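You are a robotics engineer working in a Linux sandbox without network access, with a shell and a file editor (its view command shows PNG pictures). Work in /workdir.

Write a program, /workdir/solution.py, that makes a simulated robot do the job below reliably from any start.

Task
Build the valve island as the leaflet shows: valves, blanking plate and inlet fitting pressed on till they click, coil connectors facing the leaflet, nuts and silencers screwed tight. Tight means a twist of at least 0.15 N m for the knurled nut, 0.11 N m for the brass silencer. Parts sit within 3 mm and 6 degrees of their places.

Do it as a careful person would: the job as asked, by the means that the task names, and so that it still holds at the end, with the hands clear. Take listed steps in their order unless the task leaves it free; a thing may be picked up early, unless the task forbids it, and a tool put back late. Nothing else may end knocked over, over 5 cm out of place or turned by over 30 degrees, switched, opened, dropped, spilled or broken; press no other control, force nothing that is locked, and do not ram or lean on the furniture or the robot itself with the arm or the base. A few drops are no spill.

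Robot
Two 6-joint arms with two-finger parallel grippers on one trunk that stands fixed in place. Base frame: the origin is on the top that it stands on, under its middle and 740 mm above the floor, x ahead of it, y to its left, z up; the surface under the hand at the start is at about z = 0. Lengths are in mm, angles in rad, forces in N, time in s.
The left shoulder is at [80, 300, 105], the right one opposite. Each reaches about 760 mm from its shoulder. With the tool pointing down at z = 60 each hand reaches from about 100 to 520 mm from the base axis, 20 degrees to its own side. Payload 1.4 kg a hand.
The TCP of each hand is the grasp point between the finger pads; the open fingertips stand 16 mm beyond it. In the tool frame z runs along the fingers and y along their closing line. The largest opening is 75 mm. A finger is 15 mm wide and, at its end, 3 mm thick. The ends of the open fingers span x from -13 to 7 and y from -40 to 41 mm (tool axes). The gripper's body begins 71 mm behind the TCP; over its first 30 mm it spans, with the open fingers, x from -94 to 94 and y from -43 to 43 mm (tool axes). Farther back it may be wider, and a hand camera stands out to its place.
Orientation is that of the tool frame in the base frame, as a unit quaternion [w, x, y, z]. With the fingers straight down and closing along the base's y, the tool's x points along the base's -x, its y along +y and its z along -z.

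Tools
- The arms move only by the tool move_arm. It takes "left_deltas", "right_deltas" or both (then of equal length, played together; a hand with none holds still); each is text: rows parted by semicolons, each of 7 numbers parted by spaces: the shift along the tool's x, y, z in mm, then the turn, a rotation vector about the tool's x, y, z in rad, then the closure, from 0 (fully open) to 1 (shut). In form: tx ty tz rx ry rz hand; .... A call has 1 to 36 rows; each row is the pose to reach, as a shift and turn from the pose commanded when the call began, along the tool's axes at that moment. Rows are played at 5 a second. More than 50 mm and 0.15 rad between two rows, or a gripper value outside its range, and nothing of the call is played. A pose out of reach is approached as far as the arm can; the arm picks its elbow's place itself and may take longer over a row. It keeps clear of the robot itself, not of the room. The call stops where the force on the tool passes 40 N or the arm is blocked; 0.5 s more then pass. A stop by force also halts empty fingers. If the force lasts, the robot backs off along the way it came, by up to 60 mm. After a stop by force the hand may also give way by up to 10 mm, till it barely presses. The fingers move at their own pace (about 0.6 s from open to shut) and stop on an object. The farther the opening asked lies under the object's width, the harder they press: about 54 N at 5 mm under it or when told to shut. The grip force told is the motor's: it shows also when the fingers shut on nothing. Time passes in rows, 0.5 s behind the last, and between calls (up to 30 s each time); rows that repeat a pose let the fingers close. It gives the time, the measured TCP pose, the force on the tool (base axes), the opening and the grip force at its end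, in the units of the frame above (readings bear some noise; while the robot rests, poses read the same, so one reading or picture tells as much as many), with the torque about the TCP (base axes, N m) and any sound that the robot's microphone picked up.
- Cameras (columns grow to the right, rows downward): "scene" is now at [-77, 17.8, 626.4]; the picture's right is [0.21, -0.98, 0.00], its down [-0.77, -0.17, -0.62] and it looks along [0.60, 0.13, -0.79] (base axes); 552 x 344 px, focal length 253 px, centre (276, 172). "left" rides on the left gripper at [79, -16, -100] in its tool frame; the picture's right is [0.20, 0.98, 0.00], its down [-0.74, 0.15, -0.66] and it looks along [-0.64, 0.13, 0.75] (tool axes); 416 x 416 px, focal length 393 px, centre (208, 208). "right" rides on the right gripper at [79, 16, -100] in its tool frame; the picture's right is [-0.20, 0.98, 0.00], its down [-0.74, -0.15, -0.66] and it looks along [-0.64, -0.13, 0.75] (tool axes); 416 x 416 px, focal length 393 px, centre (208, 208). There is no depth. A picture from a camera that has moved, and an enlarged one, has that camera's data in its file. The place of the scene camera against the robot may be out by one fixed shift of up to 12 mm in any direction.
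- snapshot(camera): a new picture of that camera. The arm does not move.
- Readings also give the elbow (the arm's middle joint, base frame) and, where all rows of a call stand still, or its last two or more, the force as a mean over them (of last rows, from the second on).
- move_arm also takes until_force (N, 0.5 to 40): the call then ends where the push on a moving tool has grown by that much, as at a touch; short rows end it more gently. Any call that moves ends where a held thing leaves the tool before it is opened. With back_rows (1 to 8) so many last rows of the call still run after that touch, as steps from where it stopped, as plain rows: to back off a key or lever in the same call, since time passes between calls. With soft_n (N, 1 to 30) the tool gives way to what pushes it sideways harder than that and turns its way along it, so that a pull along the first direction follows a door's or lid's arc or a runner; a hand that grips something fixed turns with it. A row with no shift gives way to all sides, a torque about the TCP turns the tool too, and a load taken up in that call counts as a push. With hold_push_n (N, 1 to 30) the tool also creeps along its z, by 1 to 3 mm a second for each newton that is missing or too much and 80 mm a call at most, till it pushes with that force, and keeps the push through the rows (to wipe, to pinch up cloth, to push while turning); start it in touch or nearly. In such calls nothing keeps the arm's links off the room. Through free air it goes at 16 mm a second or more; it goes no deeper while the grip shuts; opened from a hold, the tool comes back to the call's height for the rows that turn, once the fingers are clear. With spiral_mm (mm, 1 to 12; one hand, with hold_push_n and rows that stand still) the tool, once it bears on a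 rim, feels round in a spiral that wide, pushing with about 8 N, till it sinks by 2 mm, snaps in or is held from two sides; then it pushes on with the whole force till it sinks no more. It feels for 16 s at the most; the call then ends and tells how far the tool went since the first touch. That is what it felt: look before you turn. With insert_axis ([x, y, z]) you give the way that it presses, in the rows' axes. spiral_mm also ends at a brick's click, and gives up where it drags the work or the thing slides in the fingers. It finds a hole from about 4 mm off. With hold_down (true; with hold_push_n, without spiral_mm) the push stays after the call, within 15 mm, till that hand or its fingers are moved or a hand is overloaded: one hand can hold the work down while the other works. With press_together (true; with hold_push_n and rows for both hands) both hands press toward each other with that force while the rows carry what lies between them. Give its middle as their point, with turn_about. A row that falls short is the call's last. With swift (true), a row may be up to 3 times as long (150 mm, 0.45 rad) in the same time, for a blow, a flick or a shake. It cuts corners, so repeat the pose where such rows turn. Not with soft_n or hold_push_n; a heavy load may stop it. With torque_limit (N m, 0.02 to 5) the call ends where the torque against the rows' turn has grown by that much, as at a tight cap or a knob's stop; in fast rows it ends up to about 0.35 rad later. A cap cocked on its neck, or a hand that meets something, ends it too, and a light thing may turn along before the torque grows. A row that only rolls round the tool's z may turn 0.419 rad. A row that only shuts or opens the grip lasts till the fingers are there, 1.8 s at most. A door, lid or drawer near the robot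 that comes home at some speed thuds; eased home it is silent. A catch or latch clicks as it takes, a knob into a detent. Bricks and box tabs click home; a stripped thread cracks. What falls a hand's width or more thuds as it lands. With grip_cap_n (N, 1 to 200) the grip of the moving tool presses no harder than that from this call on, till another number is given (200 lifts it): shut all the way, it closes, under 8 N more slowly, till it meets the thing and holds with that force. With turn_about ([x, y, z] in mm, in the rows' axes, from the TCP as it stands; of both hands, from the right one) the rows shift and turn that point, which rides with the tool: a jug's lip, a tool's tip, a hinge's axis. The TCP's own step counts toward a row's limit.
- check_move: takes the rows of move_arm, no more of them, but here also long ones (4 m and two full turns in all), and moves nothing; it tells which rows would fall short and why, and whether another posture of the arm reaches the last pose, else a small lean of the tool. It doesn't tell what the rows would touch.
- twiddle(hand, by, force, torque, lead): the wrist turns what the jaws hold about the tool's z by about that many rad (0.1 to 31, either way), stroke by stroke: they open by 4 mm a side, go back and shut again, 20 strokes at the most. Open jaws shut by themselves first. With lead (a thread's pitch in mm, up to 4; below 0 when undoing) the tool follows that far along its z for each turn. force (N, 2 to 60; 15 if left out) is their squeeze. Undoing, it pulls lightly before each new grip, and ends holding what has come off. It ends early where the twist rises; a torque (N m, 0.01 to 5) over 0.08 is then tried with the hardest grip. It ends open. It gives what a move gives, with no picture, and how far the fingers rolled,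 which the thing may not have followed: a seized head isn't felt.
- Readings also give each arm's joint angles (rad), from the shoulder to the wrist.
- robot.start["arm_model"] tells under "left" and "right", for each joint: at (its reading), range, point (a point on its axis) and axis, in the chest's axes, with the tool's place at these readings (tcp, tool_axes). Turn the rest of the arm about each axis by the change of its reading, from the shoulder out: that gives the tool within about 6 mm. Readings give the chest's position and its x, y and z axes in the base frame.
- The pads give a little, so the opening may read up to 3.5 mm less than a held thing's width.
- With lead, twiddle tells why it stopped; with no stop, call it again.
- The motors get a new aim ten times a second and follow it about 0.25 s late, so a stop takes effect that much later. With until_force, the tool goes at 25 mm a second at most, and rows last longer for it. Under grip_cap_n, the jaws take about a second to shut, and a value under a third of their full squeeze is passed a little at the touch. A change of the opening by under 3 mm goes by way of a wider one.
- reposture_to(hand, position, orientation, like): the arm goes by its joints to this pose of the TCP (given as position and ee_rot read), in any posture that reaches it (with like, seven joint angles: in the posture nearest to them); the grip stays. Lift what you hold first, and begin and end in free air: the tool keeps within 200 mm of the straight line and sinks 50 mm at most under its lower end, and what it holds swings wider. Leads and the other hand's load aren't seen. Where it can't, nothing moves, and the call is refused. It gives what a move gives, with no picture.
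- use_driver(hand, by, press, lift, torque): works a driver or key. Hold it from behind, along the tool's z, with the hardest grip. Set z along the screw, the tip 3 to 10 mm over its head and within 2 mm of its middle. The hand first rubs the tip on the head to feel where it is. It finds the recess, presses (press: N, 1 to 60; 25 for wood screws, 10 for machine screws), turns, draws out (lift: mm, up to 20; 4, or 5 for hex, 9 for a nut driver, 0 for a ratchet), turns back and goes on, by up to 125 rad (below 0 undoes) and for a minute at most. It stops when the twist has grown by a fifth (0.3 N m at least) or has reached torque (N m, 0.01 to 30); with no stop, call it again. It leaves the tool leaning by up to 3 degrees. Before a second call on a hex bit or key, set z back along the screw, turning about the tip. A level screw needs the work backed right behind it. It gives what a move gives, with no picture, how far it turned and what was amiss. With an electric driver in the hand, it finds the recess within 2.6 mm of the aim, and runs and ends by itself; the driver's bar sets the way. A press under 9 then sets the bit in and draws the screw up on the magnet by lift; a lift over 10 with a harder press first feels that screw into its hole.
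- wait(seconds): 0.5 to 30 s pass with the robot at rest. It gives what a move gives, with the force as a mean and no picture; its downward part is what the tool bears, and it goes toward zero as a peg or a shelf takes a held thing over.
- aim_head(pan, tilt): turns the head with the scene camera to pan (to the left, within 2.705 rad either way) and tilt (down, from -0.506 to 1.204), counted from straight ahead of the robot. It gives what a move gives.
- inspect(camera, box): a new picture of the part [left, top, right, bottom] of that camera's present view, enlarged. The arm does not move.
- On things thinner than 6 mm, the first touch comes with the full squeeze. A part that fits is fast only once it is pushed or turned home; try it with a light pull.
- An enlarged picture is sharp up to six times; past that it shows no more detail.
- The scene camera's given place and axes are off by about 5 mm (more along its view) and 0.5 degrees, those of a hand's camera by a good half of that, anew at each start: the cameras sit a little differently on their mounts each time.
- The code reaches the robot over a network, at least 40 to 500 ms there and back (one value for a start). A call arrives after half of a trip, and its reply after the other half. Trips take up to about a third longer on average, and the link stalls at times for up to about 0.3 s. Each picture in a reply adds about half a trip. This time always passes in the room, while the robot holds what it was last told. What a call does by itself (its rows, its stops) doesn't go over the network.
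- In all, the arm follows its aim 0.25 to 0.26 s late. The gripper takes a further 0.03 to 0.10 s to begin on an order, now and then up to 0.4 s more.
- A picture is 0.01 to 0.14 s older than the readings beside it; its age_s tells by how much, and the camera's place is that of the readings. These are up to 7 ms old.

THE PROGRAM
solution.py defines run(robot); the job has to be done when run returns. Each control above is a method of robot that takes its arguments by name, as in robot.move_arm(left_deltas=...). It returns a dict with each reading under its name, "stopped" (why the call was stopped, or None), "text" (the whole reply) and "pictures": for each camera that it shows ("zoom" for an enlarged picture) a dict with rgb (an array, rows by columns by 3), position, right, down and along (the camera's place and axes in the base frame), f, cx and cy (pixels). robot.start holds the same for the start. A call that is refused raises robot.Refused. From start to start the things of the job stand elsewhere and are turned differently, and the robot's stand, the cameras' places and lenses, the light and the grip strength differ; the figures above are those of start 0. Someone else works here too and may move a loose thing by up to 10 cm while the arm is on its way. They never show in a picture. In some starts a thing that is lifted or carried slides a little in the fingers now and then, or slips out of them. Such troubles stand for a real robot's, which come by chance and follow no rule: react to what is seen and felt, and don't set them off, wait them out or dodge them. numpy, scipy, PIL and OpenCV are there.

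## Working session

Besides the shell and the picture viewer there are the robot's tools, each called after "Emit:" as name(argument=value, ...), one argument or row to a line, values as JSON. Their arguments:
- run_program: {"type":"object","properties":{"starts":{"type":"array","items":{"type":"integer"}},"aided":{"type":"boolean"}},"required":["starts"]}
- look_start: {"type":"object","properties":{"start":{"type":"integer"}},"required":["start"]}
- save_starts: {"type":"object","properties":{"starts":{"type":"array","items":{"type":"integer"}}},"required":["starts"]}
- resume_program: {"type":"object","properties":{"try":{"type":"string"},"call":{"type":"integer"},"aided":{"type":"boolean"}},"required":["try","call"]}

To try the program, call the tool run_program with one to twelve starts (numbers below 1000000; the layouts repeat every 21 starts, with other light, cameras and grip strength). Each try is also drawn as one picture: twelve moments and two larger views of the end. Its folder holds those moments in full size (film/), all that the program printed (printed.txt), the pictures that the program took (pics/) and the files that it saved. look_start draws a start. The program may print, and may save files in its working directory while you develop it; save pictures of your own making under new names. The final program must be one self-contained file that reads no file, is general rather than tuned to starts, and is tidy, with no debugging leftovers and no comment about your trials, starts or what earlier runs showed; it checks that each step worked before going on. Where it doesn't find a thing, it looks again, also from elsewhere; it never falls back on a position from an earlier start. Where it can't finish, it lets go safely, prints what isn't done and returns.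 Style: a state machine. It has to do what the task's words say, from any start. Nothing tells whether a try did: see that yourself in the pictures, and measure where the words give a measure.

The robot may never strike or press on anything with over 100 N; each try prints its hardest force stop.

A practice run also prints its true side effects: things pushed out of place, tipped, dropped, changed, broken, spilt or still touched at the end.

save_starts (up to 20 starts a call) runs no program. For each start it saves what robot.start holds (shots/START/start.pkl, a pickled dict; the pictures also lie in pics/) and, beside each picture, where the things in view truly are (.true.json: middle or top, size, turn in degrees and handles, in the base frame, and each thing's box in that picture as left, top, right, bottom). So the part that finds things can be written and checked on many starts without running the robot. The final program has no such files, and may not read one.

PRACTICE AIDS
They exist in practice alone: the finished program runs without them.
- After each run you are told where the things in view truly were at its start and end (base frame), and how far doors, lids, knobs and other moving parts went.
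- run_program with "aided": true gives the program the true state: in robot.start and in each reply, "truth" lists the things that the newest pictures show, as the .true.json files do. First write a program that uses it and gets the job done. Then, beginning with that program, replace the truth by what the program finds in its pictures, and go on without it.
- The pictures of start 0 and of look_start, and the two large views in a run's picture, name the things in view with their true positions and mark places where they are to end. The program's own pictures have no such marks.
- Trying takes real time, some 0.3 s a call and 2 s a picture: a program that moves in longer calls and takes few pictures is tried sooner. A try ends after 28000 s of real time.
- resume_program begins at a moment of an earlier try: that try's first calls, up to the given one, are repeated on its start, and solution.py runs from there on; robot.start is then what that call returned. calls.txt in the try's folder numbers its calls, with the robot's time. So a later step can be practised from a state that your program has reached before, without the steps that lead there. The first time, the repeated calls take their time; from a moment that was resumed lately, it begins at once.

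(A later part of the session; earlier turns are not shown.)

```bash
cd /workdir && cat src/k_job.py
```

```text
# ----------------------------------------------------------------------------------------------------------
# The job
# ----------------------------------------------------------------------------------------------------------

State = enum.Enum("State", "FIND_MANIFOLD READ_LEAFLET SURVEY CALIBRATE CHOOSE SEARCH PEER EXAMINE FETCH PUSH "
                           "SET_DOWN INSERT SEAT VERIFY PRESS ALIGN SCREW RECOVER FINISH")

# So many states may pass without one more part done; trouble counts as several.
PATIENCE, TROUBLE_COSTS = 220, 8


class Job:
    """Each state is the method of its name, and gives the next state. Trouble in any of them leads to RECOVER."""

    def __init__(self, robot):
        self.robot, self.head = robot, Head(robot)
        self.world = World([Arm(robot, side) for side in ("left", "right")])
        self.worker = Worker(self.world.arms[0], self.world)
        self.slot = self.part = self.move = self.pushed = None
        self.searches, self.peers_left, self.most_done, self.patience = 0, 0, 0, PATIENCE

    @property
    def arm(self):
        return self.worker.arm

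    def run(self, state=State.FIND_MANIFOLD):
        while state:
            checkpoint(self, state)
            try:
                state = getattr(self, state.name.lower())()
                self.patience -= 1
            except (Trouble, self.robot.Refused) as trouble:
                trace("TROUBLE", trouble)
                state = State.RECOVER
                self.patience -= TROUBLE_COSTS
            done = sum(slot.done for slot in self.world.slots)
            if done > self.most_done:
                self.most_done, self.patience = done, PATIENCE
            if state and self.patience <= -4 * TROUBLE_COSTS * bool(self.arm.load):
                state = State.FINISH

    # Keeping the arms out of the way

    def park(self, arm, posture=None):
        goal = arm.home if posture is None else posture
        if np.abs(arm.q - goal).max() > 5 * DEG:
            Worker(arm, self.world).travel(goal)

    def employ(self, arm):
        """Parks the other arm. True if this one is ready for work, False if it has yet to be calibrated."""
        if arm is not self.arm:
            self.park(self.arm)
            self.worker = Worker(arm, self.world)
        return arm.calibrated

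    # Getting to know the workplace

    def find_manifold(self):
        world, head = self.world, self.head
        pictures = itertools.chain([head.whole], (head.face(np.array([350, y, 0])) for y in (0, 250, -250)))
        rough = next((T for T in map(spot_manifold, pictures) if T is not None), None)
        if rough is not None:
            world.arms.sort(key=lambda arm: norm(arm.foot - rough[:3, 3]))
            world.arms[0].home = world.arms[0].swung_out
        for arm in world.arms:
            arm.anchor()
            arm.play([np.r_[arm.q[0], arm.home[1:]], arm.home])
        if rough is None:
            raise Trouble("no manifold in sight")
        head.face(rough[:3, 3])
        picture = head.picture(apply(rough, MANIFOLD.corners), 40)
        M = fit_manifold(picture, rough)
        if M is None:
            raise Trouble("the manifold can't be made out")
        head.table, head.correction = table_colour(picture, M), shift(z=-M[2, 3])
        world.M = pose(rz(yaw_of(M)), M[:3, 3] * [1, 1, 0])
        world.fixtures = [(MANIFOLD, world.M, 4), (MANIFOLD_BASE, world.M, 4)]
        rack = find_rack(head.picture(apply(world.M, rectangle(-200, 200, 70, 170, 20)), 30), world.M)
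        if rack is not None:
            world.fixtures.append((RACK, rack, 4))
        self.worker = Worker(world.arms[0], world)
        return State.READ_LEAFLET

    def read_leaflet(self):
        world = self.world
        for posture, margin in ((self.arm.swung_out, 50), (self.arm.swung_out, 120), (self.arm.drawn_in, 80)):
            self.park(self.arm, posture)
            picture = self.head.picture(apply(world.M, box(-250, 250, 220, 400, 0, 265).corners[[0, 1, 6, 7]]), margin)
            sheet = find_leaflet(picture, world.M)
            order = sheet is not None and read_order(self.head.picture(apply(sheet, [147, 65, 0]), 70), sheet)
            trace("leaflet", sheet is not None, order)
            if order:
                world.fixtures.append((EASEL, pose(rz(yaw_of(sheet)), sheet[:3, 3] * [1, 1, 0]), 8))
                world.slots = island_slots(order)
                return State.SURVEY
        raise Trouble("the leaflet can't be read")

    def scan_table(self, near, enough):
        """Goes with the head camera over what it has not seen of the table, from a point outward, till enough() holds."""
        world = self.world
        tiles = [apply(world.M, rectangle(x - 100, x + 100, y - 100, y + 100, 20))
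                 for x in range(-600, 601, 200) for y in (-200, 0, 200)]
        for tile in sorted(tiles, key=lambda t: norm(t.mean(0) - near)):
            if not enough() and (world.likely[norm(world.cells() - tile.mean(0)) < 130] > 0.5).sum() > 2:
                world.notice(self.head, self.head.picture(tile, 45), tile.mean(0), 112)

    def survey(self):
        self.scan_table(apply(self.world.M, [-2000, 0, 0]), lambda: False)
        self.world.forget_surplus()
        return State.CALIBRATE

    def calibrate(self):
        """Has the hand look at the manifold from several postures; this also shows what lies behind it."""
        world, worker, arm = self.world, self.worker, self.arm
        worker.set_opening(FULL_OPENING)
        views = [(apply(world.M, [x, 20, DECK]), roll * DEG) for x, roll in ((-130, 0), (130, 0), (0, 50), (0, -50))]
        for posture in (arm.q, arm.home, arm.drawn_in):
            if arm.mount_support < 0.72:
                self.park(arm, posture)
                arm.find_fingers()
                trace("fingers", d6(offset(arm.mount, arm.told_mount)))
        for target, roll in sorted(views[:2], key=lambda view: norm(view[0] - arm.foot)) + views[2:]:
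            worker.travel(plan_view(world, arm, target, roll=roll))
            worker.sight(20 if arm.sightings else 32)
            if arm.sightings and world.missing():
                world.notice(arm, arm.picture(), target, 110)
        arm.calibrated = len(arm.sightings) >= 3
        trace("errors", arm.errors[:6] / DEG, arm.errors[6:9], arm.errors[9:] / DEG)
        if not arm.calibrated:
            raise Trouble(f"the {arm.side} hand doesn't find the manifold")
        return State.PEER if self.searches else State.SEARCH

    def last_seen(self):
        return self.world.M[:3, 3] if self.part is None else self.part.middle

    def search(self):
        """Looks for missing parts with the head, the arm out of the way now here and now there."""
        world, main = self.world, self.world.arms[0]
        if self.searches:
            world.grow_stale()
        self.employ(main)
        for posture in (main.swung_out, main.drawn_in)[not self.searches:]:
            if world.missing():
                self.park(main, posture)
                self.scan_table(self.last_seen(), lambda: not world.missing())
        self.searches, self.peers_left = self.searches + 1, 20 if self.searches else 10
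        return State.PEER

    def peer(self):
        """Looks for missing parts with a hand: at a doubtful find, or at one of the places that the head could not see."""
        world = self.world
        if not world.missing():
            return State.CHOOSE
        if not self.peers_left:
            if self.slot and not any(p.kind == self.slot.kind for p in world.loose):
                self.patience -= 4 * TROUBLE_COSTS
                raise Trouble(f"no {self.slot.kind} is to be found")
            return State.CHOOSE
        find = next((p for p in world.doubtful() if not any(map(p.overlaps, world.not_found))), None)
        point = find.middle if find else world.hiding_place(self.last_seen())
        trace("peer", world.missing(), point, apply(inv(world.M), point))
        if not self.employ(self.arm_for(point)):
            return State.CALIBRATE
        self.peers_left -= not find
        world.looked_at(point)
        viewer, picture = self.view_of(point, find)
        found = world.notice(viewer, picture, point, 110, find)
        if find and not any(p.overlaps(find) and p.quality > CERTAIN for p in found):
            world.not_found.append(find)
        show("peer", picture, [(p.shape, p.T) for p in world.loose])
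        lost = world.astray & set(world.missing())
        if lost and viewer is self.arm and world.cluttered(point):
            self.worker.look_round(point, lost)
        return State.PEER

    # Deciding

    def choose(self):
        """Picks the next part of the leaflet's present step, nearest first, and the way to handle it."""
        world = self.world
        world.heed_clicks(self.arm)
        world.forget_surplus()
        waiting = [s for s in world.slots if not s.done]
        if not waiting:
            return State.FINISH
        self.slot, self.pushed = min(waiting, key=lambda s: (s.step, not s.filled)), None
        if self.slot.filled:
            return State.VERIFY
        pairs = [(p, s) for p in world.loose for s in waiting if p.kind == s.kind and not s.filled]
        pairs.sort(key=lambda pair: norm(pair[0].middle - world.arms[0].foot))
        due = [(p, s) for p, s in pairs if s.step == self.slot.step]
        if not due:
            return State.SEARCH
        in_the_way = [(p, s) for p, s in pairs if any(0 < norm(p.middle - other.middle) < 120 for other, _ in due)]
        choices = itertools.chain((self.bring_out(p, s) for p, s in pairs if not p.spaced),
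                                  (self.take_on(p, s, aside=False) for p, s in due),
                                  (self.push_on(p) for p in dict(due)),
                                  (self.take_on(p, s, aside=True) for p, s in dict(in_the_way).items()))
        state = next(filter(None, choices), None)
        if state is None:
            due[0][0].checked = False
            raise Trouble(f"the {due[0][0].kind} can't be got at")
        return state

    def bring_out(self, part, slot):
        """The state that begins to bring a part into the open while it can still be got at; None if there is no need."""
        world = self.world
        coming = [(s.shape, world.M @ s.seat, 4) for s in world.slots
                  if not s.filled and s.step <= slot.step and s is not slot]
        move = plan_move(world, part, slot, True, coming)
        state = None
        if move is None or move.play < 2.8 or gap([(part.shape, part.T)], [(MANIFOLD, world.M)]) < 12:
            trace("hemmed in", part.kind, part.middle)
            state = self.take_on(part, slot, slot.step > self.slot.step, 2.8 if move else 0) or self.push_on(part)
        part.spaced = state is None
        return state

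    def take_on(self, part, slot, aside, play=0):
        """The state that begins to move this part, or None if it can't be gripped with so much play."""
        self.part = part
        if not part.checked:
            return State.EXAMINE
        self.move = plan_move(self.world, part, slot, aside)
        if self.move is None or self.move.play < play:
            return None
        self.slot = slot
        return State.FETCH if self.employ(self.move.arm) else State.CALIBRATE

    def push_on(self, part):
        """The state that begins to push or rake this part to where it can be gripped, or None."""
        world = self.world
        arms = sorted(world.arms, key=lambda a: abs(norm(part.middle - a.foot) - 380))
        for arm in arms:
            if plan_push(arm, part, world.in_the_way_of(arm, part)):
                self.pushed = part
                return State.PUSH if self.employ(arm) else State.CALIBRATE
        arm = arms[0]
        raking = norm(part.middle - arm.foot) > 600 and plan_rake(world, arm, part)
        if not raking:
            return None
        (self.part, self.move), self.pushed = raking, part
        if not self.part.checked:
            return State.EXAMINE
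        return State.FETCH if self.employ(arm) else State.CALIBRATE

    def arm_for(self, point):
        """The arm that is best placed to look at a point."""
        return min(self.world.arms, key=lambda a: abs(norm(point - a.foot) - 330) - 150 * (a is self.arm))

    def view_of(self, point, part=None):
        """The hand, or where that can't see the point the head, and its picture of the point."""
        try:
            self.worker.face(point, part=part)
            return self.arm, self.arm.picture()
        except NoWay:
            self.park(self.arm, self.arm.drawn_in if abs(bearing(self.arm, point)) > 1 else None)
            return self.head, self.head.picture(point, 130)

    def examine(self):
        """Looks at the part from close by, which tells how it lies and whether it is still there."""
        world, part = self.world, self.part
        if not self.employ(self.arm_for(part.middle)):
            return State.CALIBRATE
        if part.stray:
            world.loose.remove(part)
            if self.worker.look_closely(part):
                return State.CHOOSE
        viewer, picture = self.view_of(part.middle, part)
        found = [p for p in world.notice(viewer, picture, part.middle, 120, part) if p.kind == part.kind]
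        show("examine", picture, [(p.shape, p.T) for p in world.loose])
        trace("examine", part.kind, [(p.quality, d6(offset(p.T, part.T))) for p in found])
        near = [p for p in found if norm(p.middle - part.middle) < 45]
        for p in near:
            p.checked, p.spaced = True, part.spaced
        unclear = all(p.quality < PLAIN for p in near) if near else part.kind in world.missing()
        if unclear and part.kind in world.astray and viewer is self.arm and world.cluttered(part.middle):
            if self.worker.look_round(part.middle, [part.kind]):
                return State.CHOOSE
        if not any(map(part.overlaps, found)):
            world.not_found.append(part)
        return State.SEARCH if part.kind in world.missing() and not found else State.CHOOSE

    # Handling a loose part

    def push(self):
        """Pushes or rakes a part over the table, with the closed fingers or with the long part that they hold."""
        world, worker, arm, part = self.world, self.worker, self.arm, self.pushed
        obstacles = world.obstacles(part, arm) + ([(arm.load.shape, self.move.target, 3)] if arm.load else [])

        def plan():
            held = (self.move.width, [(arm.load.shape, arm.load.T)]) if arm.load else ()
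            found = plan_push(arm, part, obstacles, *held) or plan_push(arm, part, obstacles, *held, margin=0.0)
            if found is None:
                raise Trouble(f"the {part.kind} can't be pushed")
            return found

        part.checked, top = False, apply(part.T, part.shape.corners)[:, 2].max()
        if not arm.load:
            worker.set_opening(0)
        first = plan()
        worker.approach(first.tool, top + 12 - apply(first.tool, first.contact)[2])
        worker.locate(part, 16)
        push = plan()
        if apart(push.tool, first.tool) > 25:
            worker.approach(push.tool, top + 12 - apply(push.tool, push.contact)[2])
        trace("push", part.kind, math.acos(-push.tool[2, 2]) / DEG, arm.postures(push.tool)[0] / DEG, push.step, push.riding)
        for over in (16, 4) if push.riding else (16, 0):
            hover = arm.above(push.tool, [over])[0]
            worker.move(arm.line(arm.tool, arm.true_pose(hover), 4))
            arm.settle(arm.true_pose(hover), push.contact, 1.5, 2.5, 3 * DEG)
        if push.riding:
            arm.dip(8, push.contact)
        miss = apply(arm.tool, push.contact) - apply(push.tool, push.contact)
        trace("touch", miss)
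        path = arm.line(arm.tool, shift(*push.step + miss * UP) @ push.tool, 5)
        worker.move([arm.pushing(q, 3 * push.riding, push.contact) for q in [arm.q, *path]])
        trace("pushed along", apply(arm.tool, push.contact) - apply(push.tool, push.contact))
        part.T = shift(*push.step) @ part.T
        worker.rise(top + 15)
        return State.SET_DOWN if arm.load else State.CHOOSE

    def fetch(self):
        world, worker, arm, part, move = self.world, self.worker, self.arm, self.part, self.move

        def hand():
            return (spun_like(part.T, move.source) if part.kind in ROUND else part.T) @ move.grip

        opening, play = best_opening(arm, hand(), move.width, world.obstacles(part, arm))
        trace("fetch", arm.side, part.kind, "tilt", math.asin(hand()[2, 0]) / DEG, "width", move.width, opening, play, move.final)
        for tool in (hand(), move.target @ move.grip):
            if not worker.may_take(tool):
                world.barred_poses[arm.side].append(tool)
                return State.CHOOSE
        world.failed_poses.append(hand())
        part.checked = False
        worker.set_opening(opening)
        over = max(hand()[2, 3], apply(part.T, part.shape.corners)[:, 2].max()) + 22 - hand()[2, 3]
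        worker.approach(hand(), over)
        worker.locate(part, 14)
        for stage in np.arange(min(over, 24), 0, -12 if play > 5 else -6):
            high = arm.true_pose(arm.above(hand(), [stage])[0])
            worker.move(arm.line(arm.tool, high, 6))
            arm.settle(high, TIP, max(0.6, play / 4), 3.0, 2 * DEG)
            if stage == 12:
                worker.locate(part, 4)
        worker.move(arm.line(arm.tool, shift(z=1) @ hand(), 4))
        arm.settle(hand(), PAD, 1.0, 1.2, 1.2 * DEG)
        trace("at grip", d6(offset(arm.tool, hand())))
        if apart(arm.tool, hand()) > 10:
            raise Trouble(f"the fingers don't get round the {part.kind}")
        held = inv(arm.tool) @ part.T
        arm.grip([0])
        if abs(arm.width + 0.6 - move.width) > 3.5:
            raise Trouble(f"the fingers did not close on the {part.kind}")
        world.failed_poses.pop()
        world.loose.remove(part)
        planned = inv(hand()) @ part.T
        arm.load = Part(part.kind, nudge(planned, offset(held, planned) * [1, 0, 1, 0, 1, 0]), part.score, part.quality)
        worker.rise(45 if part.stray else 25)
        worker.measure_load()
        return State.PUSH if self.pushed else State.INSERT if move.final else State.SET_DOWN

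    def hand_at_target(self):
        """The tool's pose that brings the load, as it now sits in the fingers, to the move's target."""
        held = self.arm.load.T
        return self.move.target @ inv(spun_like(held, inv(self.move.grip)) if self.part.kind in ROUND else held)

    def set_down(self):
        """Puts the load on the table; if it has turned in the fingers, the hand makes up for that as far as it can."""
        world, worker, arm, part = self.world, self.worker, self.arm, self.part
        planned, level = self.move.target @ self.move.grip, lowest([(part.shape, self.move.target)])

        def hand():
            for share in (1, 0.6, 0.3, 0):
                tool = nudge(planned, share * offset(self.hand_at_target(), planned))
                tool = shift(z=level - lowest([(part.shape, tool @ arm.load.T)])) @ tool
                q, room = arm.postures(shift(z=3) @ tool)
                if room > DEG and off_the_table(tool) and clearance(arm, q, world.obstacles(arm), arm.width + 4, 1) > 0:
                    break
            return tool

        worker.approach(hand(), 14)
        with contextlib.suppress(Trouble):
            worker.measure_load()
        worker.move(arm.line(arm.tool, shift(z=2) @ hand(), 4))
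        for _ in range(3):
            before = arm.tool[2, 3]
            arm.dip(5, PAD)
            if before - arm.tool[2, 3] < 2.5:
                break
        T = arm.tool @ arm.load.T
        trace("set down", d6(offset(arm.tool, hand())))
        part.T, part.spaced = shift(z=-lowest([(part.shape, T)])) @ T, True
        worker.let_go(world.obstacles(arm))
        world.loose.append(part)
        return State.EXAMINE

    # Building

    def insert(self):
        """Carries the part over its place and gets it onto its pins or stem, or into its hole."""
        worker, arm, slot = self.worker, self.arm, self.slot
        if clearance(arm, arm.solve(self.hand_at_target()), self.world.obstacles(arm), arm.width + 3, 1) < 0:
            raise Trouble(f"the {slot} has turned in the fingers")
        worker.approach(self.hand_at_target(), slot.meets_at - slot.rests_at + 12)
        worker.sight(12)
        ahead = unit((arm.tool @ arm.mount)[:3, 2] * [1, 1, 0])
        for along, across in ((0, 0), (-1, 0), (1, 0), (0, 1), (0, -1), (-2, 0), (2, 0)):
            if worker.enter(slot, slot.catch * (along * ahead + across * np.cross(UP, ahead))):
                return State.SEAT
            arm.dip(worker.height_over(slot) - slot.meets_at - 5, arm.load.T[:3, 3])
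        raise Trouble(f"the {slot} does not go in")

    def seat(self):
        """Takes the part down to its place and pushes it home, or gives it its first turn."""
        world, worker, arm, slot = self.world, self.worker, self.arm, self.slot
        foot = arm.load.T[:3, 3]
        if slot.thread:
            arm.push(STARTING_PUSH, foot)
            centre, obstacles = (arm.tool @ arm.load.T)[:3, 3], world.obstacles(arm)
            tools = [about(rz(-a * DEG), centre) @ arm.tool for a in np.arange(0, 181, 7.5)]
            postures, room = arm.postures(np.array(tools))
            clear = [r > DEG and clearance(arm, q, obstacles, arm.width + 8, 3) >= 2 for q, r in zip(postures, room)]
            tools = tools[:1 + np.cumprod(clear[1:]).sum()]
            worker.stroke(tools, 1, STARTING_PUSH)
            trace("first stroke", len(tools) * 7.5, worker.height_over(slot))
        elif not slot.fast and not slot.snapped:
            worker.move(arm.line(arm.tool, worker.hand_for(shift(z=-1) @ worker.local @ slot.seat), 3))
            trace("down", d6(offset(arm.tool @ arm.load.T, worker.local @ slot.seat)), arm.clicks)
            worker.bear_down(slot, foot)
            slot.fast |= not slot.clicks
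            trace("pushed", d6(offset(arm.tool @ arm.load.T, worker.local @ slot.seat)), arm.clicks)
        worker.let_go(world.obstacles(arm))
        world.heed_clicks(arm, slot)
        slot.filled = True
        if slot.kind == "nut":
            slot.under.done = False
        return State.CHOOSE

    def verify(self):
        """Looks at a part on the island: is it there, and does it have to be pressed, screwed or turned straight?"""
        world, slot = self.world, self.slot
        self.employ(world.arms[0])
        miss = self.worker.miss_of(slot)
        felt = slot.fast if slot.thread else slot.snapped or any(s.under is slot and s.filled for s in world.slots)
        if miss is None and not felt:
            slot.filled = slot.fast = False
            self.part = Part(slot.kind, world.M @ slot.seat, 0, 1)
            world.loose.append(self.part)
            raise Trouble(f"the {slot} is not in its place")
        miss = np.zeros(6) if miss is None else miss
        slot.standing = miss[2]
        if slot.fast and slot.mendings < 2 and (slot.standing > 2.5 or slot.kind == "coil" and abs(miss[5]) > 3 * DEG):
            slot.fast, slot.mendings = False, slot.mendings + 1
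        if not slot.fast:
            return State.SCREW if slot.thread else State.PRESS if slot.clicks else State.ALIGN
        slot.done = True
        return State.CHOOSE

    def press(self):
        """Presses on top of a part that may not have clicked. One that sits in its place and stays silent is home."""
        world, worker, arm, slot = self.world, self.worker, self.arm, self.slot
        tool, contact, opening = plan_press(world, arm, slot, worker.local @ slot.seat)
        standing, had_snapped, slot.snapped = np.clip(slot.standing, 0, slot.meets_at), slot.snapped, False
        worker.set_opening(opening)
        worker.approach(tool, standing + 8)
        arm.settle(shift(z=standing + 3) @ tool, contact, 0.8, 1.5, 1.5 * DEG)
        arm.dip(5, contact)
        worker.bear_down(slot, contact)
        trace("pressed", apply(arm.tool, contact) - apply(tool, contact), slot.fast)
        worker.rise(55 if slot.kind in VALVE_COLOURS else 20)
        world.heed_clicks(arm, slot)
        if not slot.snapped and standing < 2.5:
            world.suspect(slot.or_else)
            slot.fast, slot.snapped, slot.or_else = had_snapped, True, []
        return State.VERIFY

    def align(self):
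        """Closes the fingers square on a coil that has turned or stuck on its stem, and takes it down."""
        worker, arm, slot = self.worker, self.arm, self.slot
        tool, contact, opening = plan_press(self.world, arm, slot, worker.local @ slot.seat)
        worker.set_opening(opening)
        worker.approach(tool, 48)
        for over in (36, 24, 12, np.clip(slot.standing, 0, 8)):
            hover = arm.true_pose(arm.above(tool, [over])[0])
            worker.move(arm.line(arm.tool, hover, 4))
            arm.settle(hover, contact, 1.0, 2.5, 1 * DEG)
        arm.grip([0, 0], 15)
        arm.push(3, contact)
        arm.grip([arm.width + 3.5, arm.width + 3.5, opening])
        worker.rise(50)
        slot.fast = True
        return State.CHOOSE

    def screw(self):
        """Turns the part stroke by stroke till it gets stiff, and holds in a fresh grip against the twist asked for."""
        world, worker, arm, slot = self.world, self.worker, self.arm, self.slot
        thread, opening = slot.thread, HOLDS[slot.kind][0][2] + 13
        standing = float(np.clip(slot.standing, 0, thread.length))
        centre = apply(worker.local @ slot.seat, (thread.grip_height + standing) * UP)
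        stack = [s for s in world.slots if s.seat[0, 3] == slot.seat[0, 3]]
        tools = plan_strokes(arm, centre, standing, opening, world.obstacles(arm, *stack))
        advance = thread.pitch * (len(tools) - 1) * 7.5 / 360
        trace("strokes", len(tools) * 7.5 - 7.5, math.acos(-tools[0][2, 2]) / DEG)
        worker.set_opening(opening)
        worker.approach(tools[0], 26)
        worker.move(arm.above(tools[0], (20, 15, 10, 5, 1)))
        sunk, stiff = 0.0, []
        for _ in range(int((thread.length + 5) / advance) + 4):
            arm.settle(shift(z=-sunk) @ tools[0], PAD, 2.5, 2.0, 4 * DEG)
            sink = 0.0 if stiff else min(advance, standing - sunk)
            starting, ending = standing - sunk > thread.length - 0.6 and not stiff, standing - sunk - sink < 1
            starting = 1.6 * (not ending and not stiff and slot.kind == "nut") if VARIANT else starting
            twist = worker.stroke(shift(z=-sunk) @ tools[:6 if stiff else None], sink, STARTING_PUSH * starting,
                                  8 if ending else 30)
            trace("stroke", twist, arm.width, d6(offset(arm.tool @ shift(*PAD), shift(z=-sunk - sink) @ tools[-1] @ shift(*PAD))))
            if abs(arm.width + 13 - opening) > 4:
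                raise Trouble(f"the fingers did not close on the {slot}")
            sunk, stiff = sunk + sink, stiff + [twist] if twist > STIFF else []
            slot.fast = len(stiff) > 1 and max(stiff) >= thread.tight + (FREE_TWIST if len(stiff) < 3 else 0)
            if slot.fast:
                arm.grip([opening])
                worker.rise(32)
                return State.CHOOSE
            worker.swing_back(shift(z=-sunk) @ tools, opening)
        raise Trouble(f"the {slot} does not get tight")

    # Trouble, and the end

    def recover(self):
        """Takes the hand up and away from whatever went wrong. A load gets one more try, and is then put back."""
        world, worker, arm, move = self.world, self.worker, self.arm, self.move
        arm.anchor()
        if not world.slots:
            return State.FIND_MANIFOLD
        if arm.load and arm.width > EMPTY:
            move.troubles += 1
            if move.troubles == 2:
                world.failed_poses.append(move.target @ move.grip)
                move.target, move.final = move.source, False
            worker.rise(20)
            return State.INSERT if move.final else State.SET_DOWN
        if self.part:
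            world.astray.add(self.part.kind)
        if arm.load:
            T, arm.load = arm.tool @ arm.load.T, None
            self.part.T = shift(z=world.ground(T[:3, 3]) - lowest([(self.part.shape, T)])) @ T
            world.loose.append(self.part)
        if arm.opening == 0 and arm.width > 2:
            arm.grip([arm.width + 10])
        if height(arm, arm.q) < 110:
            worker.rise(min(120 - height(arm, arm.q), 60))
        if not arm.calibrated:
            return State.CALIBRATE
        return State.EXAMINE if self.part in world.loose and not self.part.checked else State.CHOOSE

    def finish(self):
        try:
            if self.arm.load:
                self.worker.let_go(self.world.obstacles(self.arm))
            self.park(self.arm)
        except (Trouble, self.robot.Refused) as trouble:
            print("The arm could not be parked:", trouble)
        undone = [str(s) for s in self.world.slots if not s.done] if self.world.slots else ["all of it"]
        print("Not done: " + ", ".join(undone) if undone else "The valve island is built.")


def run(robot):
    Job(robot).run()
```

```bash
cd /workdir && cat src/j_skills.py
```

```text
# ----------------------------------------------------------------------------------------------------------
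# What an arm does with the help of its camera
# ----------------------------------------------------------------------------------------------------------

# A thing counts as seen where this share of its edges is found.
SEEN = 0.5

# The hand's rolls for looking at a thing from several sides.
SIDES = (0.0, 70 * DEG, -70 * DEG)

# The grip for screwing, in N, lets the pads slip before a thread can strip.
SCREW_GRIP = 30.0

# Till its thread has taken, a part is held down with so many N.
STARTING_PUSH = 3.0

# The wrist's own friction reads as up to so many N m, and from so many on a thread is stiff.
FREE_TWIST, STIFF = 0.06, 0.1


class Worker:
    """An arm at work. `local` is the manifold's pose as its camera last saw it from close by."""

    def __init__(self, arm, world):
        self.arm, self.world, self.local = arm, world, world.M

    # Getting about

    def arrives(self, path, pace=1.0):
        arm = self.arm
        return arm.follow(path, pace=pace) or apart(arm.tool, arm.true_pose(path[-1])) < 12

    def move(self, path):
        if not self.arrives(path):
            raise Trouble(f"the {self.arm.side} arm fell short")

    def travel(self, goal):
        """Far out the arm sways, so it goes slowly there; and its friction may pass for a block, so it tries twice."""
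        arm = self.arm
        reach = norm((arm.true_pose(np.array([arm.q, goal]))[:, :3, 3] - arm.foot)[:, :2]).max()
        for _ in range(2):
            route = plan_route(arm, goal, self.world.obstacles(arm))
            if self.arrives(np.repeat(route, 2, 0)[:-1], np.clip((780 - reach) / 300, 0.4, 1)):
                return
        raise Trouble(f"the {arm.side} arm fell short")

    def may_take(self, tool):
        """Whether the robot would let the arm come down to this pose of the tool and move a little about it."""
        arm = self.arm
        descent = arm.above(tool, (50, 25, 0))
        if min(arm.self_gap(q, self.world.arms) for q in descent) >= 45:
            return True
        around = arm.postures(np.array([shift(*4 * rz(a * DEG)[:, 0]) @ tool for a in range(0, 360, 90)]))[0]
        return arm.permits([*(np.r_[q[0], FOLDED[1:]] for q in (arm.q, descent[0])), *descent, *around], last=7)

    def rise(self, by):
        self.move(self.arm.above(self.arm.tool, np.linspace(0, by, int(by / 7) + 2)[1:]))

    def approach(self, tool, over):
        """Travels to well over a pose of the tool, and comes down to so far over it."""
        high, *path = self.arm.above(tool, over + np.array([18, 12, 6, 0]))
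        self.travel(high)
        self.move(path)

    def set_opening(self, opening):
        if abs(self.arm.width - opening) > 1:
            self.arm.grip([opening])

    def let_go(self, obstacles):
        """Eases the fingers open as far as there is room, and takes them up off the part."""
        arm = self.arm
        top = apply(arm.tool @ arm.load.T, arm.load.shape.corners)[:, 2].max()
        arm.load = None
        arm.grip([arm.width + 3.5, arm.width + 3.5, best_opening(arm, arm.tool, arm.width + 1, obstacles)[0]])
        self.rise(max(top + 14 - height(arm, arm.q), 20))

    # Looking

    def sight(self, span):
        """A picture, in which the island is sought within span mm; that tells more of the arm's errors."""
        arm, M = self.arm, self.world.M
        island, covers = self.world.island()
        picture, covers = arm.picture(), covers + arm.covers(2)
        centre, pivot, fits = picture.on_level(picture.middle - [0, 80], DECK), arm.tool[:3, 3], []
        for sway, lean in itertools.product((0, 4, -4), (0, 3.5, -3.5, 7, -7)):
            R = rot(rz(arm.q[0]) @ [sway, lean, 0] * DEG)
            T = search(island, about(R, pivot) @ M, picture, centre, span, np.arange(-6, 7, 3) * DEG, covers)
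            T = fit_edges(island, T, [picture], [30, 30, 30, 0.1, 0.1, 0.1], covers, 6, rounds=6).T
            fits.append(fit_edges(island, T, [picture], [30, 30, 30, 0.1, 0.1, 0.1], covers, 4, rounds=6))
            if fits[-1].support > 0.78 or arm.calibrated:
                break
        fit = max(fits, key=lambda f: f.support)
        tool, lever = M @ inv(fit.T) @ arm.tool, np.eye(6)
        lever[:3, 3:] = -np.cross(np.eye(3), tool[:3, 3] - M[:3, 3])
        trace("sight", fit.support, fit.count, d6(offset(tool, arm.tool)))
        show("sight", picture, [(island, fit.T)], covers)
        if fit.support > (0.6 if self.world.astray else 0.78) and fit.count > 100:
            arm.learn(tool, lever @ fit.spread @ lever.T)
            picture.camera = tool @ arm.mount
            if arm.table is None:
                arm.table = table_colour(picture, M)
        picture.covers = [(shape, picture.camera @ inv(arm.mount), margin) for shape, _, margin in arm.covers(2)[:2]]
        return picture

    def face(self, point, distance=220, roll=0.0, part=None, unlike=()):
        """Goes to where the camera looks down on a point from between the fingers."""
        self.travel(plan_view(self.world, self.arm, point, distance, roll, part, unlike))
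        if self.arm.width < 25:
            self.set_opening(40)

    def close_up(self, shape, T, margin):
        return self.arm.picture(apply(T, shape.corners), margin)

    def fit_part(self, kind, T, picture, span, sigma, covers):
        """Fits a part that is expected at T, give or take span mm; a hexagon is tried at several turns."""
        shape, fits = SHAPES[kind], []
        for turn in (0, 20, -20) if kind in ("silencer", "fitting") else (0,):
            guess = T @ pose(rz(turn * DEG))
            found = search(shape, guess, picture, apply(T, shape.centre), span, covers=covers, grain=0.6)
            guess[:3, 3] += apply(found, shape.centre) - apply(guess, shape.centre)
            fits.append(fit_edges(shape, guess, [picture], sigma, covers, reach=1.5 + span / 10, rounds=6))
        return max(fits, key=lambda f: f.support)

    def locate(self, part, span):
        """Measures a part that lies just under the fingers."""
        covers = self.arm.covers(1.5) + [(s, T, 1) for s, T, _ in self.world.obstacles(part, *self.world.arms)]
        picture = self.close_up(part.shape, part.T, span + 3)
        fit = self.fit_part(part.kind, part.T, picture, span, [4, 4, 4, 0.012, 0.012, 0.12], covers)
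        trace("locate", fit.support, d6(offset(fit.T, part.T)))
        show("locate", picture, [(part.shape, fit.T)], covers)
        if fit.support < SEEN:
            raise Trouble(f"the {part.kind} is not where it was")
        part.T = fit.T
        if part.kind == "coil" or part.kind == "nut" and not part.stray:
            this_way, other_way = (telltale(part.kind, fit.T @ twin, picture, covers) for twin in twins(part.kind))
            trace("way up", this_way, other_way)
            if other_way > 0.2 + 0.25 * this_way:
                part.flip()
                raise Trouble(f"the {part.kind} lies the other way up")

    def measure_load(self):
        """Measures how the part sits between the fingers; it may have slid, or turned about the pads or its stem."""
        arm, load, by_stem = self.arm, self.arm.load, self.arm.width < STEM_WIDTH + 3

        def fit_near(held, span):
            T, axes = arm.tool @ held, np.kron(np.eye(2), arm.tool[:3, :3])
            spread = axes @ np.diag(np.array([2, 1, 2, 0.012, 0.03, 0.015]) ** 2) @ axes.T
            spread[3:, 3:] += np.outer(T[:3, 2], T[:3, 2]) * 0.08 ** 2 * by_stem
            return self.fit_part(load.kind, T, picture, span, np.linalg.inv(spread), arm.covers()[:2])

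        picture = self.close_up(load.shape, arm.tool @ load.T, 7)
        fit = fit_near(load.T, 7)
        if fit.support < 0.6:
            trace("load astray", fit.support)
            picture = self.close_up(load.shape, arm.tool @ load.T, 20)
            turns = itertools.product(range(-30, 31, 10), (0, -20, 20) if by_stem else (0,))
            fits = [fit_near(about(ry(a * DEG), PAD) @ load.T @ about(rz(b * DEG), [0, STEM_Y, 0]), 14) for a, b in turns]
            fit = fit_near(inv(arm.tool) @ max(fits, key=lambda f: f.support).T, 5)
        trace("load", fit.support, d6(offset(inv(arm.tool) @ fit.T, load.T)), arm.width)
        show("load", picture, [(load.shape, fit.T)], arm.covers()[:2])
        if fit.support < SEEN:
            raise Trouble(f"the {load.kind} is not held as it should be")
        load.T = inv(arm.tool) @ fit.T

    def measure_island(self):
        """Gives the number of edge points that the measurement rests on."""
        (island, covers), arm, M = self.world.island(), self.arm, self.world.M
        picture, covers = arm.picture(), covers + arm.covers(1.5)
        point = apply(arm.tool, TIP) - 30 * UP
        slid = apply(search(island, M, picture, point, 9, covers=covers, grain=1) @ inv(M), point) - point
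        fit = max((fit_edges(island, T, [picture], [2.5, 2.5, 2.5, 0.005, 0.005, 0.008], covers, 5, M, rounds=7)
                   for T in (M, shift(*slid) @ M)), key=lambda f: f.support)
        trace("island", fit.support, fit.count, d6(offset(fit.T, self.world.M)))
        show("island", picture, [(island, fit.T)], covers)
        if fit.support < SEEN:
            raise Trouble("the island is not where it should be")
        self.local = fit.T
        return fit.count * (fit.support > 0.7)

    def measure_seated(self, slot):
        """The share of its edges that a part on the island shows, and how far it is off its place."""
        seat = self.local @ slot.seat
        covers = self.arm.covers(1.5) + [(MANIFOLD, self.local, -0.5)]
        covers += [(s.shape, shift(z=s.rests_at * (not s.fast)) @ self.local @ s.seat, -0.3)
                   for s in self.world.slots if s.filled and s is not slot]
        T = shift(z=slot.rests_at * (not slot.fast)) @ seat
        picture = self.close_up(slot.shape, T, 10)
        free = self.fit_part(slot.kind, T, picture, 8, [2, 2, 2, 0.02, 0.02, 0.1], covers)
        fit = fit_edges(slot.shape, free.T, [picture], [0.15, 0.15, 9, 0.02, 0.02, 9], covers, reach=2, prior=T)
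        trace("seated", fit.support, free.support, fit.count, d6(offset(fit.T, seat)))
        show("seated", picture, [(slot.shape, fit.T)], covers)
        miss = offset(fit.T, seat)
        return max(fit.support, free.support - 0.2) * min(1, fit.count / 50) * (miss[2] < slot.meets_at + 2.5), miss

    def miss_of(self, slot):
        """How far a part is off its place, as seen from here or else from other sides; None if it is not there."""
        top, findings = apply(self.world.M @ slot.seat, slot.shape.high * UP), [(0.45, None)]
        for roll in (None, *SIDES) if norm(apply(self.arm.tool, TIP) - top) < 60 else SIDES:
            if roll is not None:
                with contextlib.suppress(NoWay if roll else ()):
                    self.face(top, 170, roll)
                self.sight(15)
            with contextlib.suppress(Trouble):
                if self.measure_island() > 100 or roll is not None:
                    findings.append(self.measure_seated(slot))
            if findings[-1][0] > 0.6:
                break
        return max(findings, key=lambda finding: finding[0])[1]

    def from_all_sides(self, point, margin=None):
        """Pictures of a point from several sides, enlarged to a margin round it if one is given."""
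        self.set_opening(FULL_OPENING)
        pictures = []
        for roll in SIDES:
            with contextlib.suppress(NoWay if pictures else ()):
                self.face(point, 240, roll, unlike=[picture.eye for picture in pictures])
            whole = self.sight(15)
            pictures.append(self.arm.picture(point, margin) if margin else whole)
            pictures[-1].camera, pictures[-1].covers = whole.camera, whole.covers
        return pictures

    def look_closely(self, guess):
        """Looks closely, from several sides, at what may be a stray part. True if it is one."""
        world = self.world
        close_ups = self.from_all_sides(guess.middle, guess.shape.radius + 22)
        found = [p for p in world.seek_strays(self.arm, close_ups, guess.kind, guess.middle, 25) if p.quality > STRAY_FOUND]
        if found:
            world.take_in_stray(found[0])
        else:
            world.not_found.append(guess)
        return bool(found)

    def look_round(self, point, kinds):
        """Looks round a place for a part of one of these kinds, however it lies. True if there is one."""
        world, pictures = self.world, self.from_all_sides(point)
        guesses = [guess for kind in kinds for guess in world.seek_strays(self.arm, pictures, kind, point, 130)]
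        guesses.sort(key=world.trust, reverse=True)
        return any(self.look_closely(guess) for guess in guesses[:3] if world.trust(guess) > STRAY_LIKELY)

    # Putting a part in

    def hand_for(self, T):
        """The tool's pose that brings the load to T; a round one is turned no more than it has to be."""
        arm = self.arm
        return (spun_like(T, arm.tool @ arm.load.T) if arm.load.kind in ROUND else T) @ inv(arm.load.T)

    def height_over(self, slot):
        return (inv(self.local @ slot.seat) @ self.arm.tool @ self.arm.load.T)[2, 3]

    def enter(self, slot, aside):
        """Lines the load up just over its pins, hole or stem, shifted by aside, and dips it. True if it went in."""
        arm = self.arm
        for over in (6.0, 4.5, 4.5):
            self.measure_load()
            self.measure_island()
            foot, before = arm.load.T[:3, 3], arm.tool
            way = arm.jacobian(arm.q, foot)[:, 1]
            meeting = shift(*(aside + (slot.meets_at - 1) * UP)) @ self.local @ slot.seat
            goal = self.hand_for(nudge(meeting, way / way[2] * np.repeat([over, 7], 3)))
            ok = arm.settle(goal, foot)
            trace("settled", ok, d6(offset(arm.tool @ shift(*foot), goal @ shift(*foot))))
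            if norm(offset(arm.tool, before) * [1, 1, 0.5, 100, 100, 100]) < 3:
                break
        deep = max(slot.meets_at - 3.5, slot.rests_at + 1.5)
        arm.dip(self.height_over(slot) - deep + 3.5, foot)
        trace("dipped", slot.meets_at - self.height_over(slot), d6(offset(arm.tool, self.hand_for(self.local @ slot.seat))))
        if self.height_over(slot) > deep:
            arm.dip(4, foot)
            trace("dipped", slot.meets_at - self.height_over(slot))
        if slot.kind in VALVE_COLOURS and deep < self.height_over(slot) < slot.meets_at:
            self.bear_down(slot, foot)
            trace("forced", slot.meets_at - self.height_over(slot), slot.fast)
        return slot.fast or self.height_over(slot) < deep

    def bear_down(self, slot, point):
        """Pushes harder and harder till the slot's part clicks, and eases off."""
        for force in slot.pushes:
            self.world.heed_clicks(self.arm, slot)
            if not slot.fast:
                self.arm.push(force, point)
        self.arm.push(0, point)
        self.world.heed_clicks(self.arm, slot)

    def stroke(self, tools, sink, force, piece=30):
        """Shuts the fingers and turns them through these poses, so many at a time, till it gets stiff.

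        They sink by so much on the way, and bear down with this force. Gives the twist that is left in the wrist.
        """
        arm = self.arm
        path = arm.solve(np.array([shift(z=-sink * s) @ T for s, T in zip(np.linspace(0, 1, len(tools)), tools)]), 0.0)
        path = np.array([arm.pushing(q, force, PAD) for q in path])
        arm.grip([0, 0], SCREW_GRIP)
        for postures in np.array_split(path, math.ceil(len(path) / piece)):
            arm.follow(postures[::-2][::-1], pace=3)
            if arm.moment[2] > STIFF:
                break
        return arm.moment[2]

    def swing_back(self, tools, opening):
        """Opens the fingers and takes them back to the first of these poses from wherever a stroke has ended."""
        arm = self.arm
        reached = np.argmin([norm(rotvec(inv(T) @ arm.tool)) for T in tools])
        arm.follow([arm.q, arm.q, *arm.solve(tools[:max(reached, 1):3][::-1], 0.0)], opening, pace=3)
```

```bash
cd /workdir && cat src/h_world.py; cat lf; cat trs; for s in 128 138 142 145 147 150 155 156 157 181 185; do echo -n "$s: "; grep -c "heard: pop" runs/044_start$s/log.txt; done
```

```text
# ----------------------------------------------------------------------------------------------------------
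# What is known of the workplace
# ----------------------------------------------------------------------------------------------------------

# How high over its place a part first meets the pins, the hole or the stem, and from how far aside these catch it.
MEETS_AT = {"silencer": 9.0, "fitting": 13.0, "coil": 38.0, "nut": 10.0}
CATCHES_FROM = {"coil": 1.8, "nut": 2.4}

# Tightening the nut drags a coil clockwise, so it is put on turned a little the other way.
COIL_LEAD = 1 * DEG

# The forces, in N, with which a part is pushed home, one after the other; a valve may be a tight fit.
PUSHES = {"coil": (3,), "fitting": (3, 5, 7, 10, 14), "plate": (4, 7, 10, 15, 20),
          **dict.fromkeys(VALVE_COLOURS, (5, 9, 14, 19, 24, 29))}

# Of those that are screwed: the thread's length and pitch, how high up the fingertips take them, and N m for tight.
Thread = collections.namedtuple("Thread", "length pitch grip_height tight")
THREADS = {"silencer": Thread(5.0, 1.67, 20.0, 0.11), "nut": Thread(8.0, 1.25, 4.5, 0.15)}

CELL, BENCH_FRONT, BENCH_END = 10.0, -350.0, 680.0
CELLS_X, CELLS_Y = np.arange(-700, 701, CELL), np.arange(-400, 401, CELL)


class Slot:
    """A place on the island, in the manifold's frame, and the leaflet's step in which it is filled."""

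    def __init__(self, step, kind, x, y, z, under=None):
        self.step, self.kind, self.shape, self.under = step, kind, SHAPES[kind], under
        self.seat = pose(rz(COIL_LEAD * (kind == "coil")), (x, y, z))
        self.meets_at, self.catch, self.thread = MEETS_AT.get(kind, 7.2), CATCHES_FROM.get(kind, 1.2), THREADS.get(kind)
        self.rests_at = self.thread.length if self.thread else 0.0
        self.clicks, self.pushes = not self.thread and kind != "coil", PUSHES.get(kind, ())
        self.filled = self.fast = self.done = self.snapped = False
        self.standing, self.or_else, self.mendings = self.rests_at, [], 0

    def __str__(self):
        name = self.kind + " valve" * (self.kind in VALVE_COLOURS)
        return f"{name} on the {self.under}" if self.under else name


def island_slots(order):
    slots = [Slot(2, "silencer", x, 0, DECK - 9) for x in EXHAUSTS] + [Slot(3, "fitting", INLET, 0, DECK - 14)]
    for x, kind in zip(STATIONS, order):
        slots.append(Slot(3 if kind == "plate" else 4, kind, x, 0, DECK))
        if kind != "plate":
            slots.append(Slot(5, "coil", x, STEM_Y - COIL_HOLE_Y, DECK + 28, slots[-1]))
            slots.append(Slot(6, "nut", x, STEM_Y, DECK + 56, slots[-1]))
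    return sorted(slots, key=lambda s: s.step)


class World:
    """Things are (shape, pose, how far in mm the pose may be off). Parts of the kinds `astray` may lie anywhere."""

    def __init__(self, arms):
        self.arms, self.M = arms, None
        self.fixtures, self.slots, self.loose = [], [], []
        self.not_found, self.failed_poses, self.barred_poses = [], [], {arm.side: [] for arm in arms}
        self.astray = set()

        # For each cell of the table: whether it was ever seen bare, and how likely a missing part is there.
        self.bare = np.zeros((len(CELLS_Y), len(CELLS_X)), bool)
        self.likely = np.ones(self.bare.shape, np.float32)

    def fixed_things(self, but=()):
        things = self.fixtures + [(s.shape, self.M @ s.seat, 4) for s in self.slots if s.filled and s not in but]
        for arm in self.arms:
            if arm not in but:
                things += [(shape, T, 10) for shape, T in [(FOOT, shift(*arm.foot)), *arm.body(arm.q, arm.width)]]
        return things + [(POLE, self.arms[0].stand, 12)]

    def obstacles(self, *but):
        """All things but these arms, parts and slots."""
        return self.fixed_things(but) + [(p.shape, p.T, 3) for p in self.loose if p not in but] + [(BACK_BOARD, self.M, 8)]

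    def in_the_way_of(self, arm, *but):
        """The obstacles that an arm will have once the other one is parked."""
        other = next(a for a in self.arms if a is not arm)
        parked = [(FOOT, shift(*other.foot)), *other.body(other.home, other.width)]
        return self.obstacles(*but, *self.arms) + [(shape, T, 10) for shape, T in parked]

    def island(self):
        """The manifold with the parts on it that can sit in one way only, and the other parts on it."""
        exact = [s for s in self.slots if s.done and s.clicks and s.kind not in ROUND]
        solids = [solid.moved(s.seat) for s in exact for solid in s.shape.solids]
        marks = [(apply(s.seat, ring), colour) for s in exact for ring, colour in s.shape.marks]
        others = [(s.shape, self.M @ s.seat, 1.5) for s in self.slots if s.filled and s not in exact]
        return Shape(MANIFOLD.solids + solids, MANIFOLD.marks + marks), others

    def heed_clicks(self, arm, in_hand=None):
        """Takes in which catches have taken hold or let go, going by where the hand was."""
        while arm.clicks:
            point, sound = arm.clicks.pop(0)
            slots = [s for s in self.slots if s.clicks and (s.filled or s is in_hand)]
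            slots.sort(key=lambda s: abs(apply(inv(self.M @ s.seat), point)[0]))
            if sound == "pop":
                self.suspect(slots)
            elif slots:
                slots[0].fast, slots[0].snapped, slots[0].or_else = True, True, []

    @staticmethod
    def suspect(slots):
        """One of these has let go. The first is pressed anew, and only if that stays silent the next."""
        slots = [s for s in slots if s.fast]
        if slots:
            slots[0].fast, slots[0].done, slots[0].or_else = False, False, slots[1:]

    def left_over(self, kind):
        return COUNTS[kind] - sum(s.filled and s.kind == kind for s in self.slots)

    def missing(self):
        """The kinds of which fewer loose parts are known than there must be."""
        return [k for k in SHAPES if sum(p.kind == k and p.quality > CERTAIN for p in self.loose) < self.left_over(k)]

    def doubtful(self):
        """The uncertain finds that may be missing parts."""
        return [p for p in self.loose if p.quality <= CERTAIN and p.kind in self.missing()]

    def notice(self, viewer, picture, centre, span, in_doubt=None):
        """Takes in what a picture shows of the table within a square round the centre, and gives the parts there.

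        in_doubt: a part that is to be forgotten unless it is found anew.
        """
        def in_view(part):
            inside = np.abs((part.middle - centre) @ self.M[:3, :2]).max() < span
            return inside and picture.shows(picture.project(apply(part.T, part.shape.rim))).mean() > 0.7

        known = self.fixed_things([viewer]) + [(OUTLETS, self.M, 2)] + (viewer.covers(2) if viewer in self.arms else [])
        evidence = Evidence(picture, viewer.table, centre, known)
        pixels = plane_pixels(evidence.picture, self.M, CELLS_X, CELLS_Y)
        shown, covered = evidence.picture.shows(pixels), sample(np.float32(evidence.covered), pixels) > 0.3
        like_table = sample(evidence.table, pixels) > 0.7
        self.bare |= shown & like_table & ~covered
        self.likely[shown] *= np.where(like_table, 0.3 * covered, 3 - 2 * covered)[shown]
        self.loose = [p for p in self.loose if not (in_view(p) and evidence.denies(p.shape, p.T))]
        kinds, expected = filter(self.left_over, SHAPES), list(filter(in_view, self.loose))
        found = list(filter(in_view, find_parts(evidence, kinds, centre, 1.4 * span, expected)))
        for part, former in itertools.product(found, expected):
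            if part.kind == former.kind in self.astray & set(REVERSIBLE) and part.overlaps(former):
                if part.T[:3, 2] @ former.T[:3, 2] < -0.7:
                    part.flip()
        self.loose = [p for p in self.loose if p is not in_doubt]
        for part in found:
            rivals = [p for p in self.loose if p.overlaps(part)]
            if all(part.merit > p.merit * (0.5 if p.kind == part.kind else 1) for p in rivals):
                self.loose = [p for p in self.loose if p not in rivals] + [part]
                for same in (p for p in rivals if p.kind == part.kind and apart(p.T, part.T) < 8):
                    part.checked, part.spaced = same.checked, same.spaced
        for part in found:
            if part in self.doubtful() or part.kind in self.astray and part.quality < PLAIN:
                part.confirm(viewer.picture(apply(part.T, part.shape.corners), 12), known)
        return [p for p in found if p in self.loose]

    def grow_stale(self):
        """Things have moved: a missing part may be anywhere, and a new find counts for more than an old one."""
        self.likely[:], self.not_found = 1, []
        for part in self.loose:
            part.score /= 4

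    def trust(self, part):
        """A find counts less where a close look has found nothing before."""
        return part.quality / (1 + sum(map(part.overlaps, self.not_found)))

    def forget_surplus(self):
        """Keeps as many of each kind as there must be."""
        ranked = sorted(self.loose, key=self.trust, reverse=True)
        self.loose = [p for kind in SHAPES for p in [p for p in ranked if p.kind == kind][:self.left_over(kind)]]

    def seek_strays(self, viewer, pictures, kind, centre, span):
        """What looks like such a part, on or against other things, in pictures from several sides; the best first."""
        fixed = self.fixtures + [(OUTLETS, self.M, 2)] + [(FOOT, shift(*arm.foot), 2) for arm in self.arms]
        fixed += [(s.shape, self.M @ s.seat, 2) for s in self.slots if s.filled]
        fixed += [(p.shape, p.T, 2) for p in self.loose if p.quality > (PLAIN if p.kind == kind else CERTAIN)]
        found = find_strays([Novelty(p, viewer.table, centre, fixed + p.covers) for p in pictures], kind, centre, fixed, span)
        trace("stray", kind, span, [(part.quality, part.middle, math.acos(part.T[2, 2]) / DEG) for part in found[:3]])
        show("stray", pictures, [(part.shape, part.T) for part in found[:2]], (kind, centre, fixed, viewer.table, span))
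        return found

    def take_in_stray(self, part):
        """A silencer or a nut may have fallen right onto its thread; any other part counts as loose."""
        self.loose = [p for p in self.loose if p.kind != part.kind or p.quality > PLAIN or norm(p.middle - part.middle) > 150]
        for slot in self.slots:
            x, y, z = (inv(self.M @ slot.seat) @ part.T)[:3, 3]
            if slot.kind == part.kind and slot.thread and upright(part.T) and math.hypot(x, y) < 4 and z < slot.meets_at:
                slot.filled = True
                return
        part.checked = part.spaced = part.stray = True
        self.loose.append(part)

    def cells(self):
        return apply(self.M, np.dstack(np.meshgrid(CELLS_X, CELLS_Y, 0)))

    def cleared_under(self, grid, things):
        for shape, T, *_ in things:
            fill(grid, (apply(inv(self.M) @ T, shape.corners)[:, :2] - [CELLS_X[0], CELLS_Y[0]]) / CELL, 0)
        return grid

    def hiding_place(self, near):
        """Where a missing part most likely lies, rather near a point than far from it."""
        aloft, points = bool(self.astray & set(self.missing())), self.cells()
        taken = [(p.shape, p.T) for p in self.loose] + [t for t in self.fixtures if t[0] is EASEL or not aloft]
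        likely = self.cleared_under(cv2.erode(self.likely.clip(0, 3), np.ones((2, 2))), taken)
        likely *= np.min([norm(points - arm.foot) for arm in self.arms], 0) < 790
        likely *= (CELLS_Y[:, None] > BENCH_FRONT) & (np.abs(CELLS_X) < BENCH_END) & (norm(points) > 60)
        worth = cv2.GaussianBlur(likely, (0, 0), 4) ** 0.5 / (1 + (norm(points - near) / 300) ** 2)
        place = points.reshape(-1, 3)[worth.argmax()]
        return place + aloft * self.ground(place) * UP

    def ground(self, place):
        """About how high a thing comes to lie that falls there."""
        return DECK * (MANIFOLD.distance(apply(inv(self.M), [place * [1, 1, 0]]))[0] < 30)

    def looked_at(self, place):
        around = norm((self.cells() - place)[..., :2]) < 85
        self.likely[around] = 0.01 * self.likely[around].clip(0, 1)

    def cluttered(self, place):
        """Whether there is anything near a place that a part could lie on or lean against."""
        things = self.fixtures + [(p.shape, p.T) for p in self.loose] + [(FOOT, shift(*arm.foot)) for arm in self.arms]
        return any(shape.distance(apply(inv(T), [place]))[0] < 90 for shape, T, *_ in things)

    def free_spots(self, part):
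        """A few places on the bare table where this part could be set down, within easy reach of one arm or both."""
        free = self.cleared_under(cv2.morphologyEx(np.uint8(self.bare), cv2.MORPH_CLOSE, disc(2)),
                                  self.obstacles(part, *self.arms) + [(FOOT, shift(*arm.foot)) for arm in self.arms])
        room = CELL * cv2.distanceTransform(np.pad(free, 1), cv2.DIST_L2, 5)[1:-1, 1:-1].ravel()
        points = self.cells().reshape(-1, 3)
        near, far = (norm(points - arm.foot) for arm in self.arms)
        worth = 3 * np.minimum(room, part.shape.radius + 45) - 0.1 * norm(points - part.middle)
        worth[(room < part.shape.radius + 12) | (norm(points - POLE.centre * [1, 1, 0]) < 230) | (points[:, 0] < 0)] = -np.inf
        spots = []
        for strain in (np.abs(near - 300), np.maximum(near, far), np.abs(near - 420), np.abs(near - 340)):
            best = np.argmax(worth - 0.6 * strain)
            if np.isfinite(worth[best]):
                spots.append(points[best])
                worth[norm(points - points[best]) < 60] = -np.inf
        return spots
#!/bin/bash
# compact log between calls
awk -v a=$2 -v b=$3 '/^==/{n=$2} n>=a&&n<b' runs/$1/log.txt | grep -v "^   #\|every row is in\|^at grip\|^way up${4:+\|$4}" | sed 's/ | cpu.*//; s/ on the coil//; s/-0\.0/0/g' | cut -c1-${W:-100} | tr '\n' ';' | sed 's/;==/\n/g'; echo
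#!/bin/bash
for d in runs/$1_*; do echo "== $d $(grep '^==' $d/log.txt | tail -1 | cut -c1-60)"; awk '/^==/{n=$2} /TROUBLE|Traceback|Error/{sub(/TROUBLE /,""); gsub(/ on the coil/,""); printf "%s:%s; ", n, substr($0,1,70)} END{print ""}' $d/log.txt; done 2>/dev/null
128: 13
138: 17
142: 0
145: 10
147: 13
150: 8
155: 13
156: 10
157: 6
181: 4
185: 5
```

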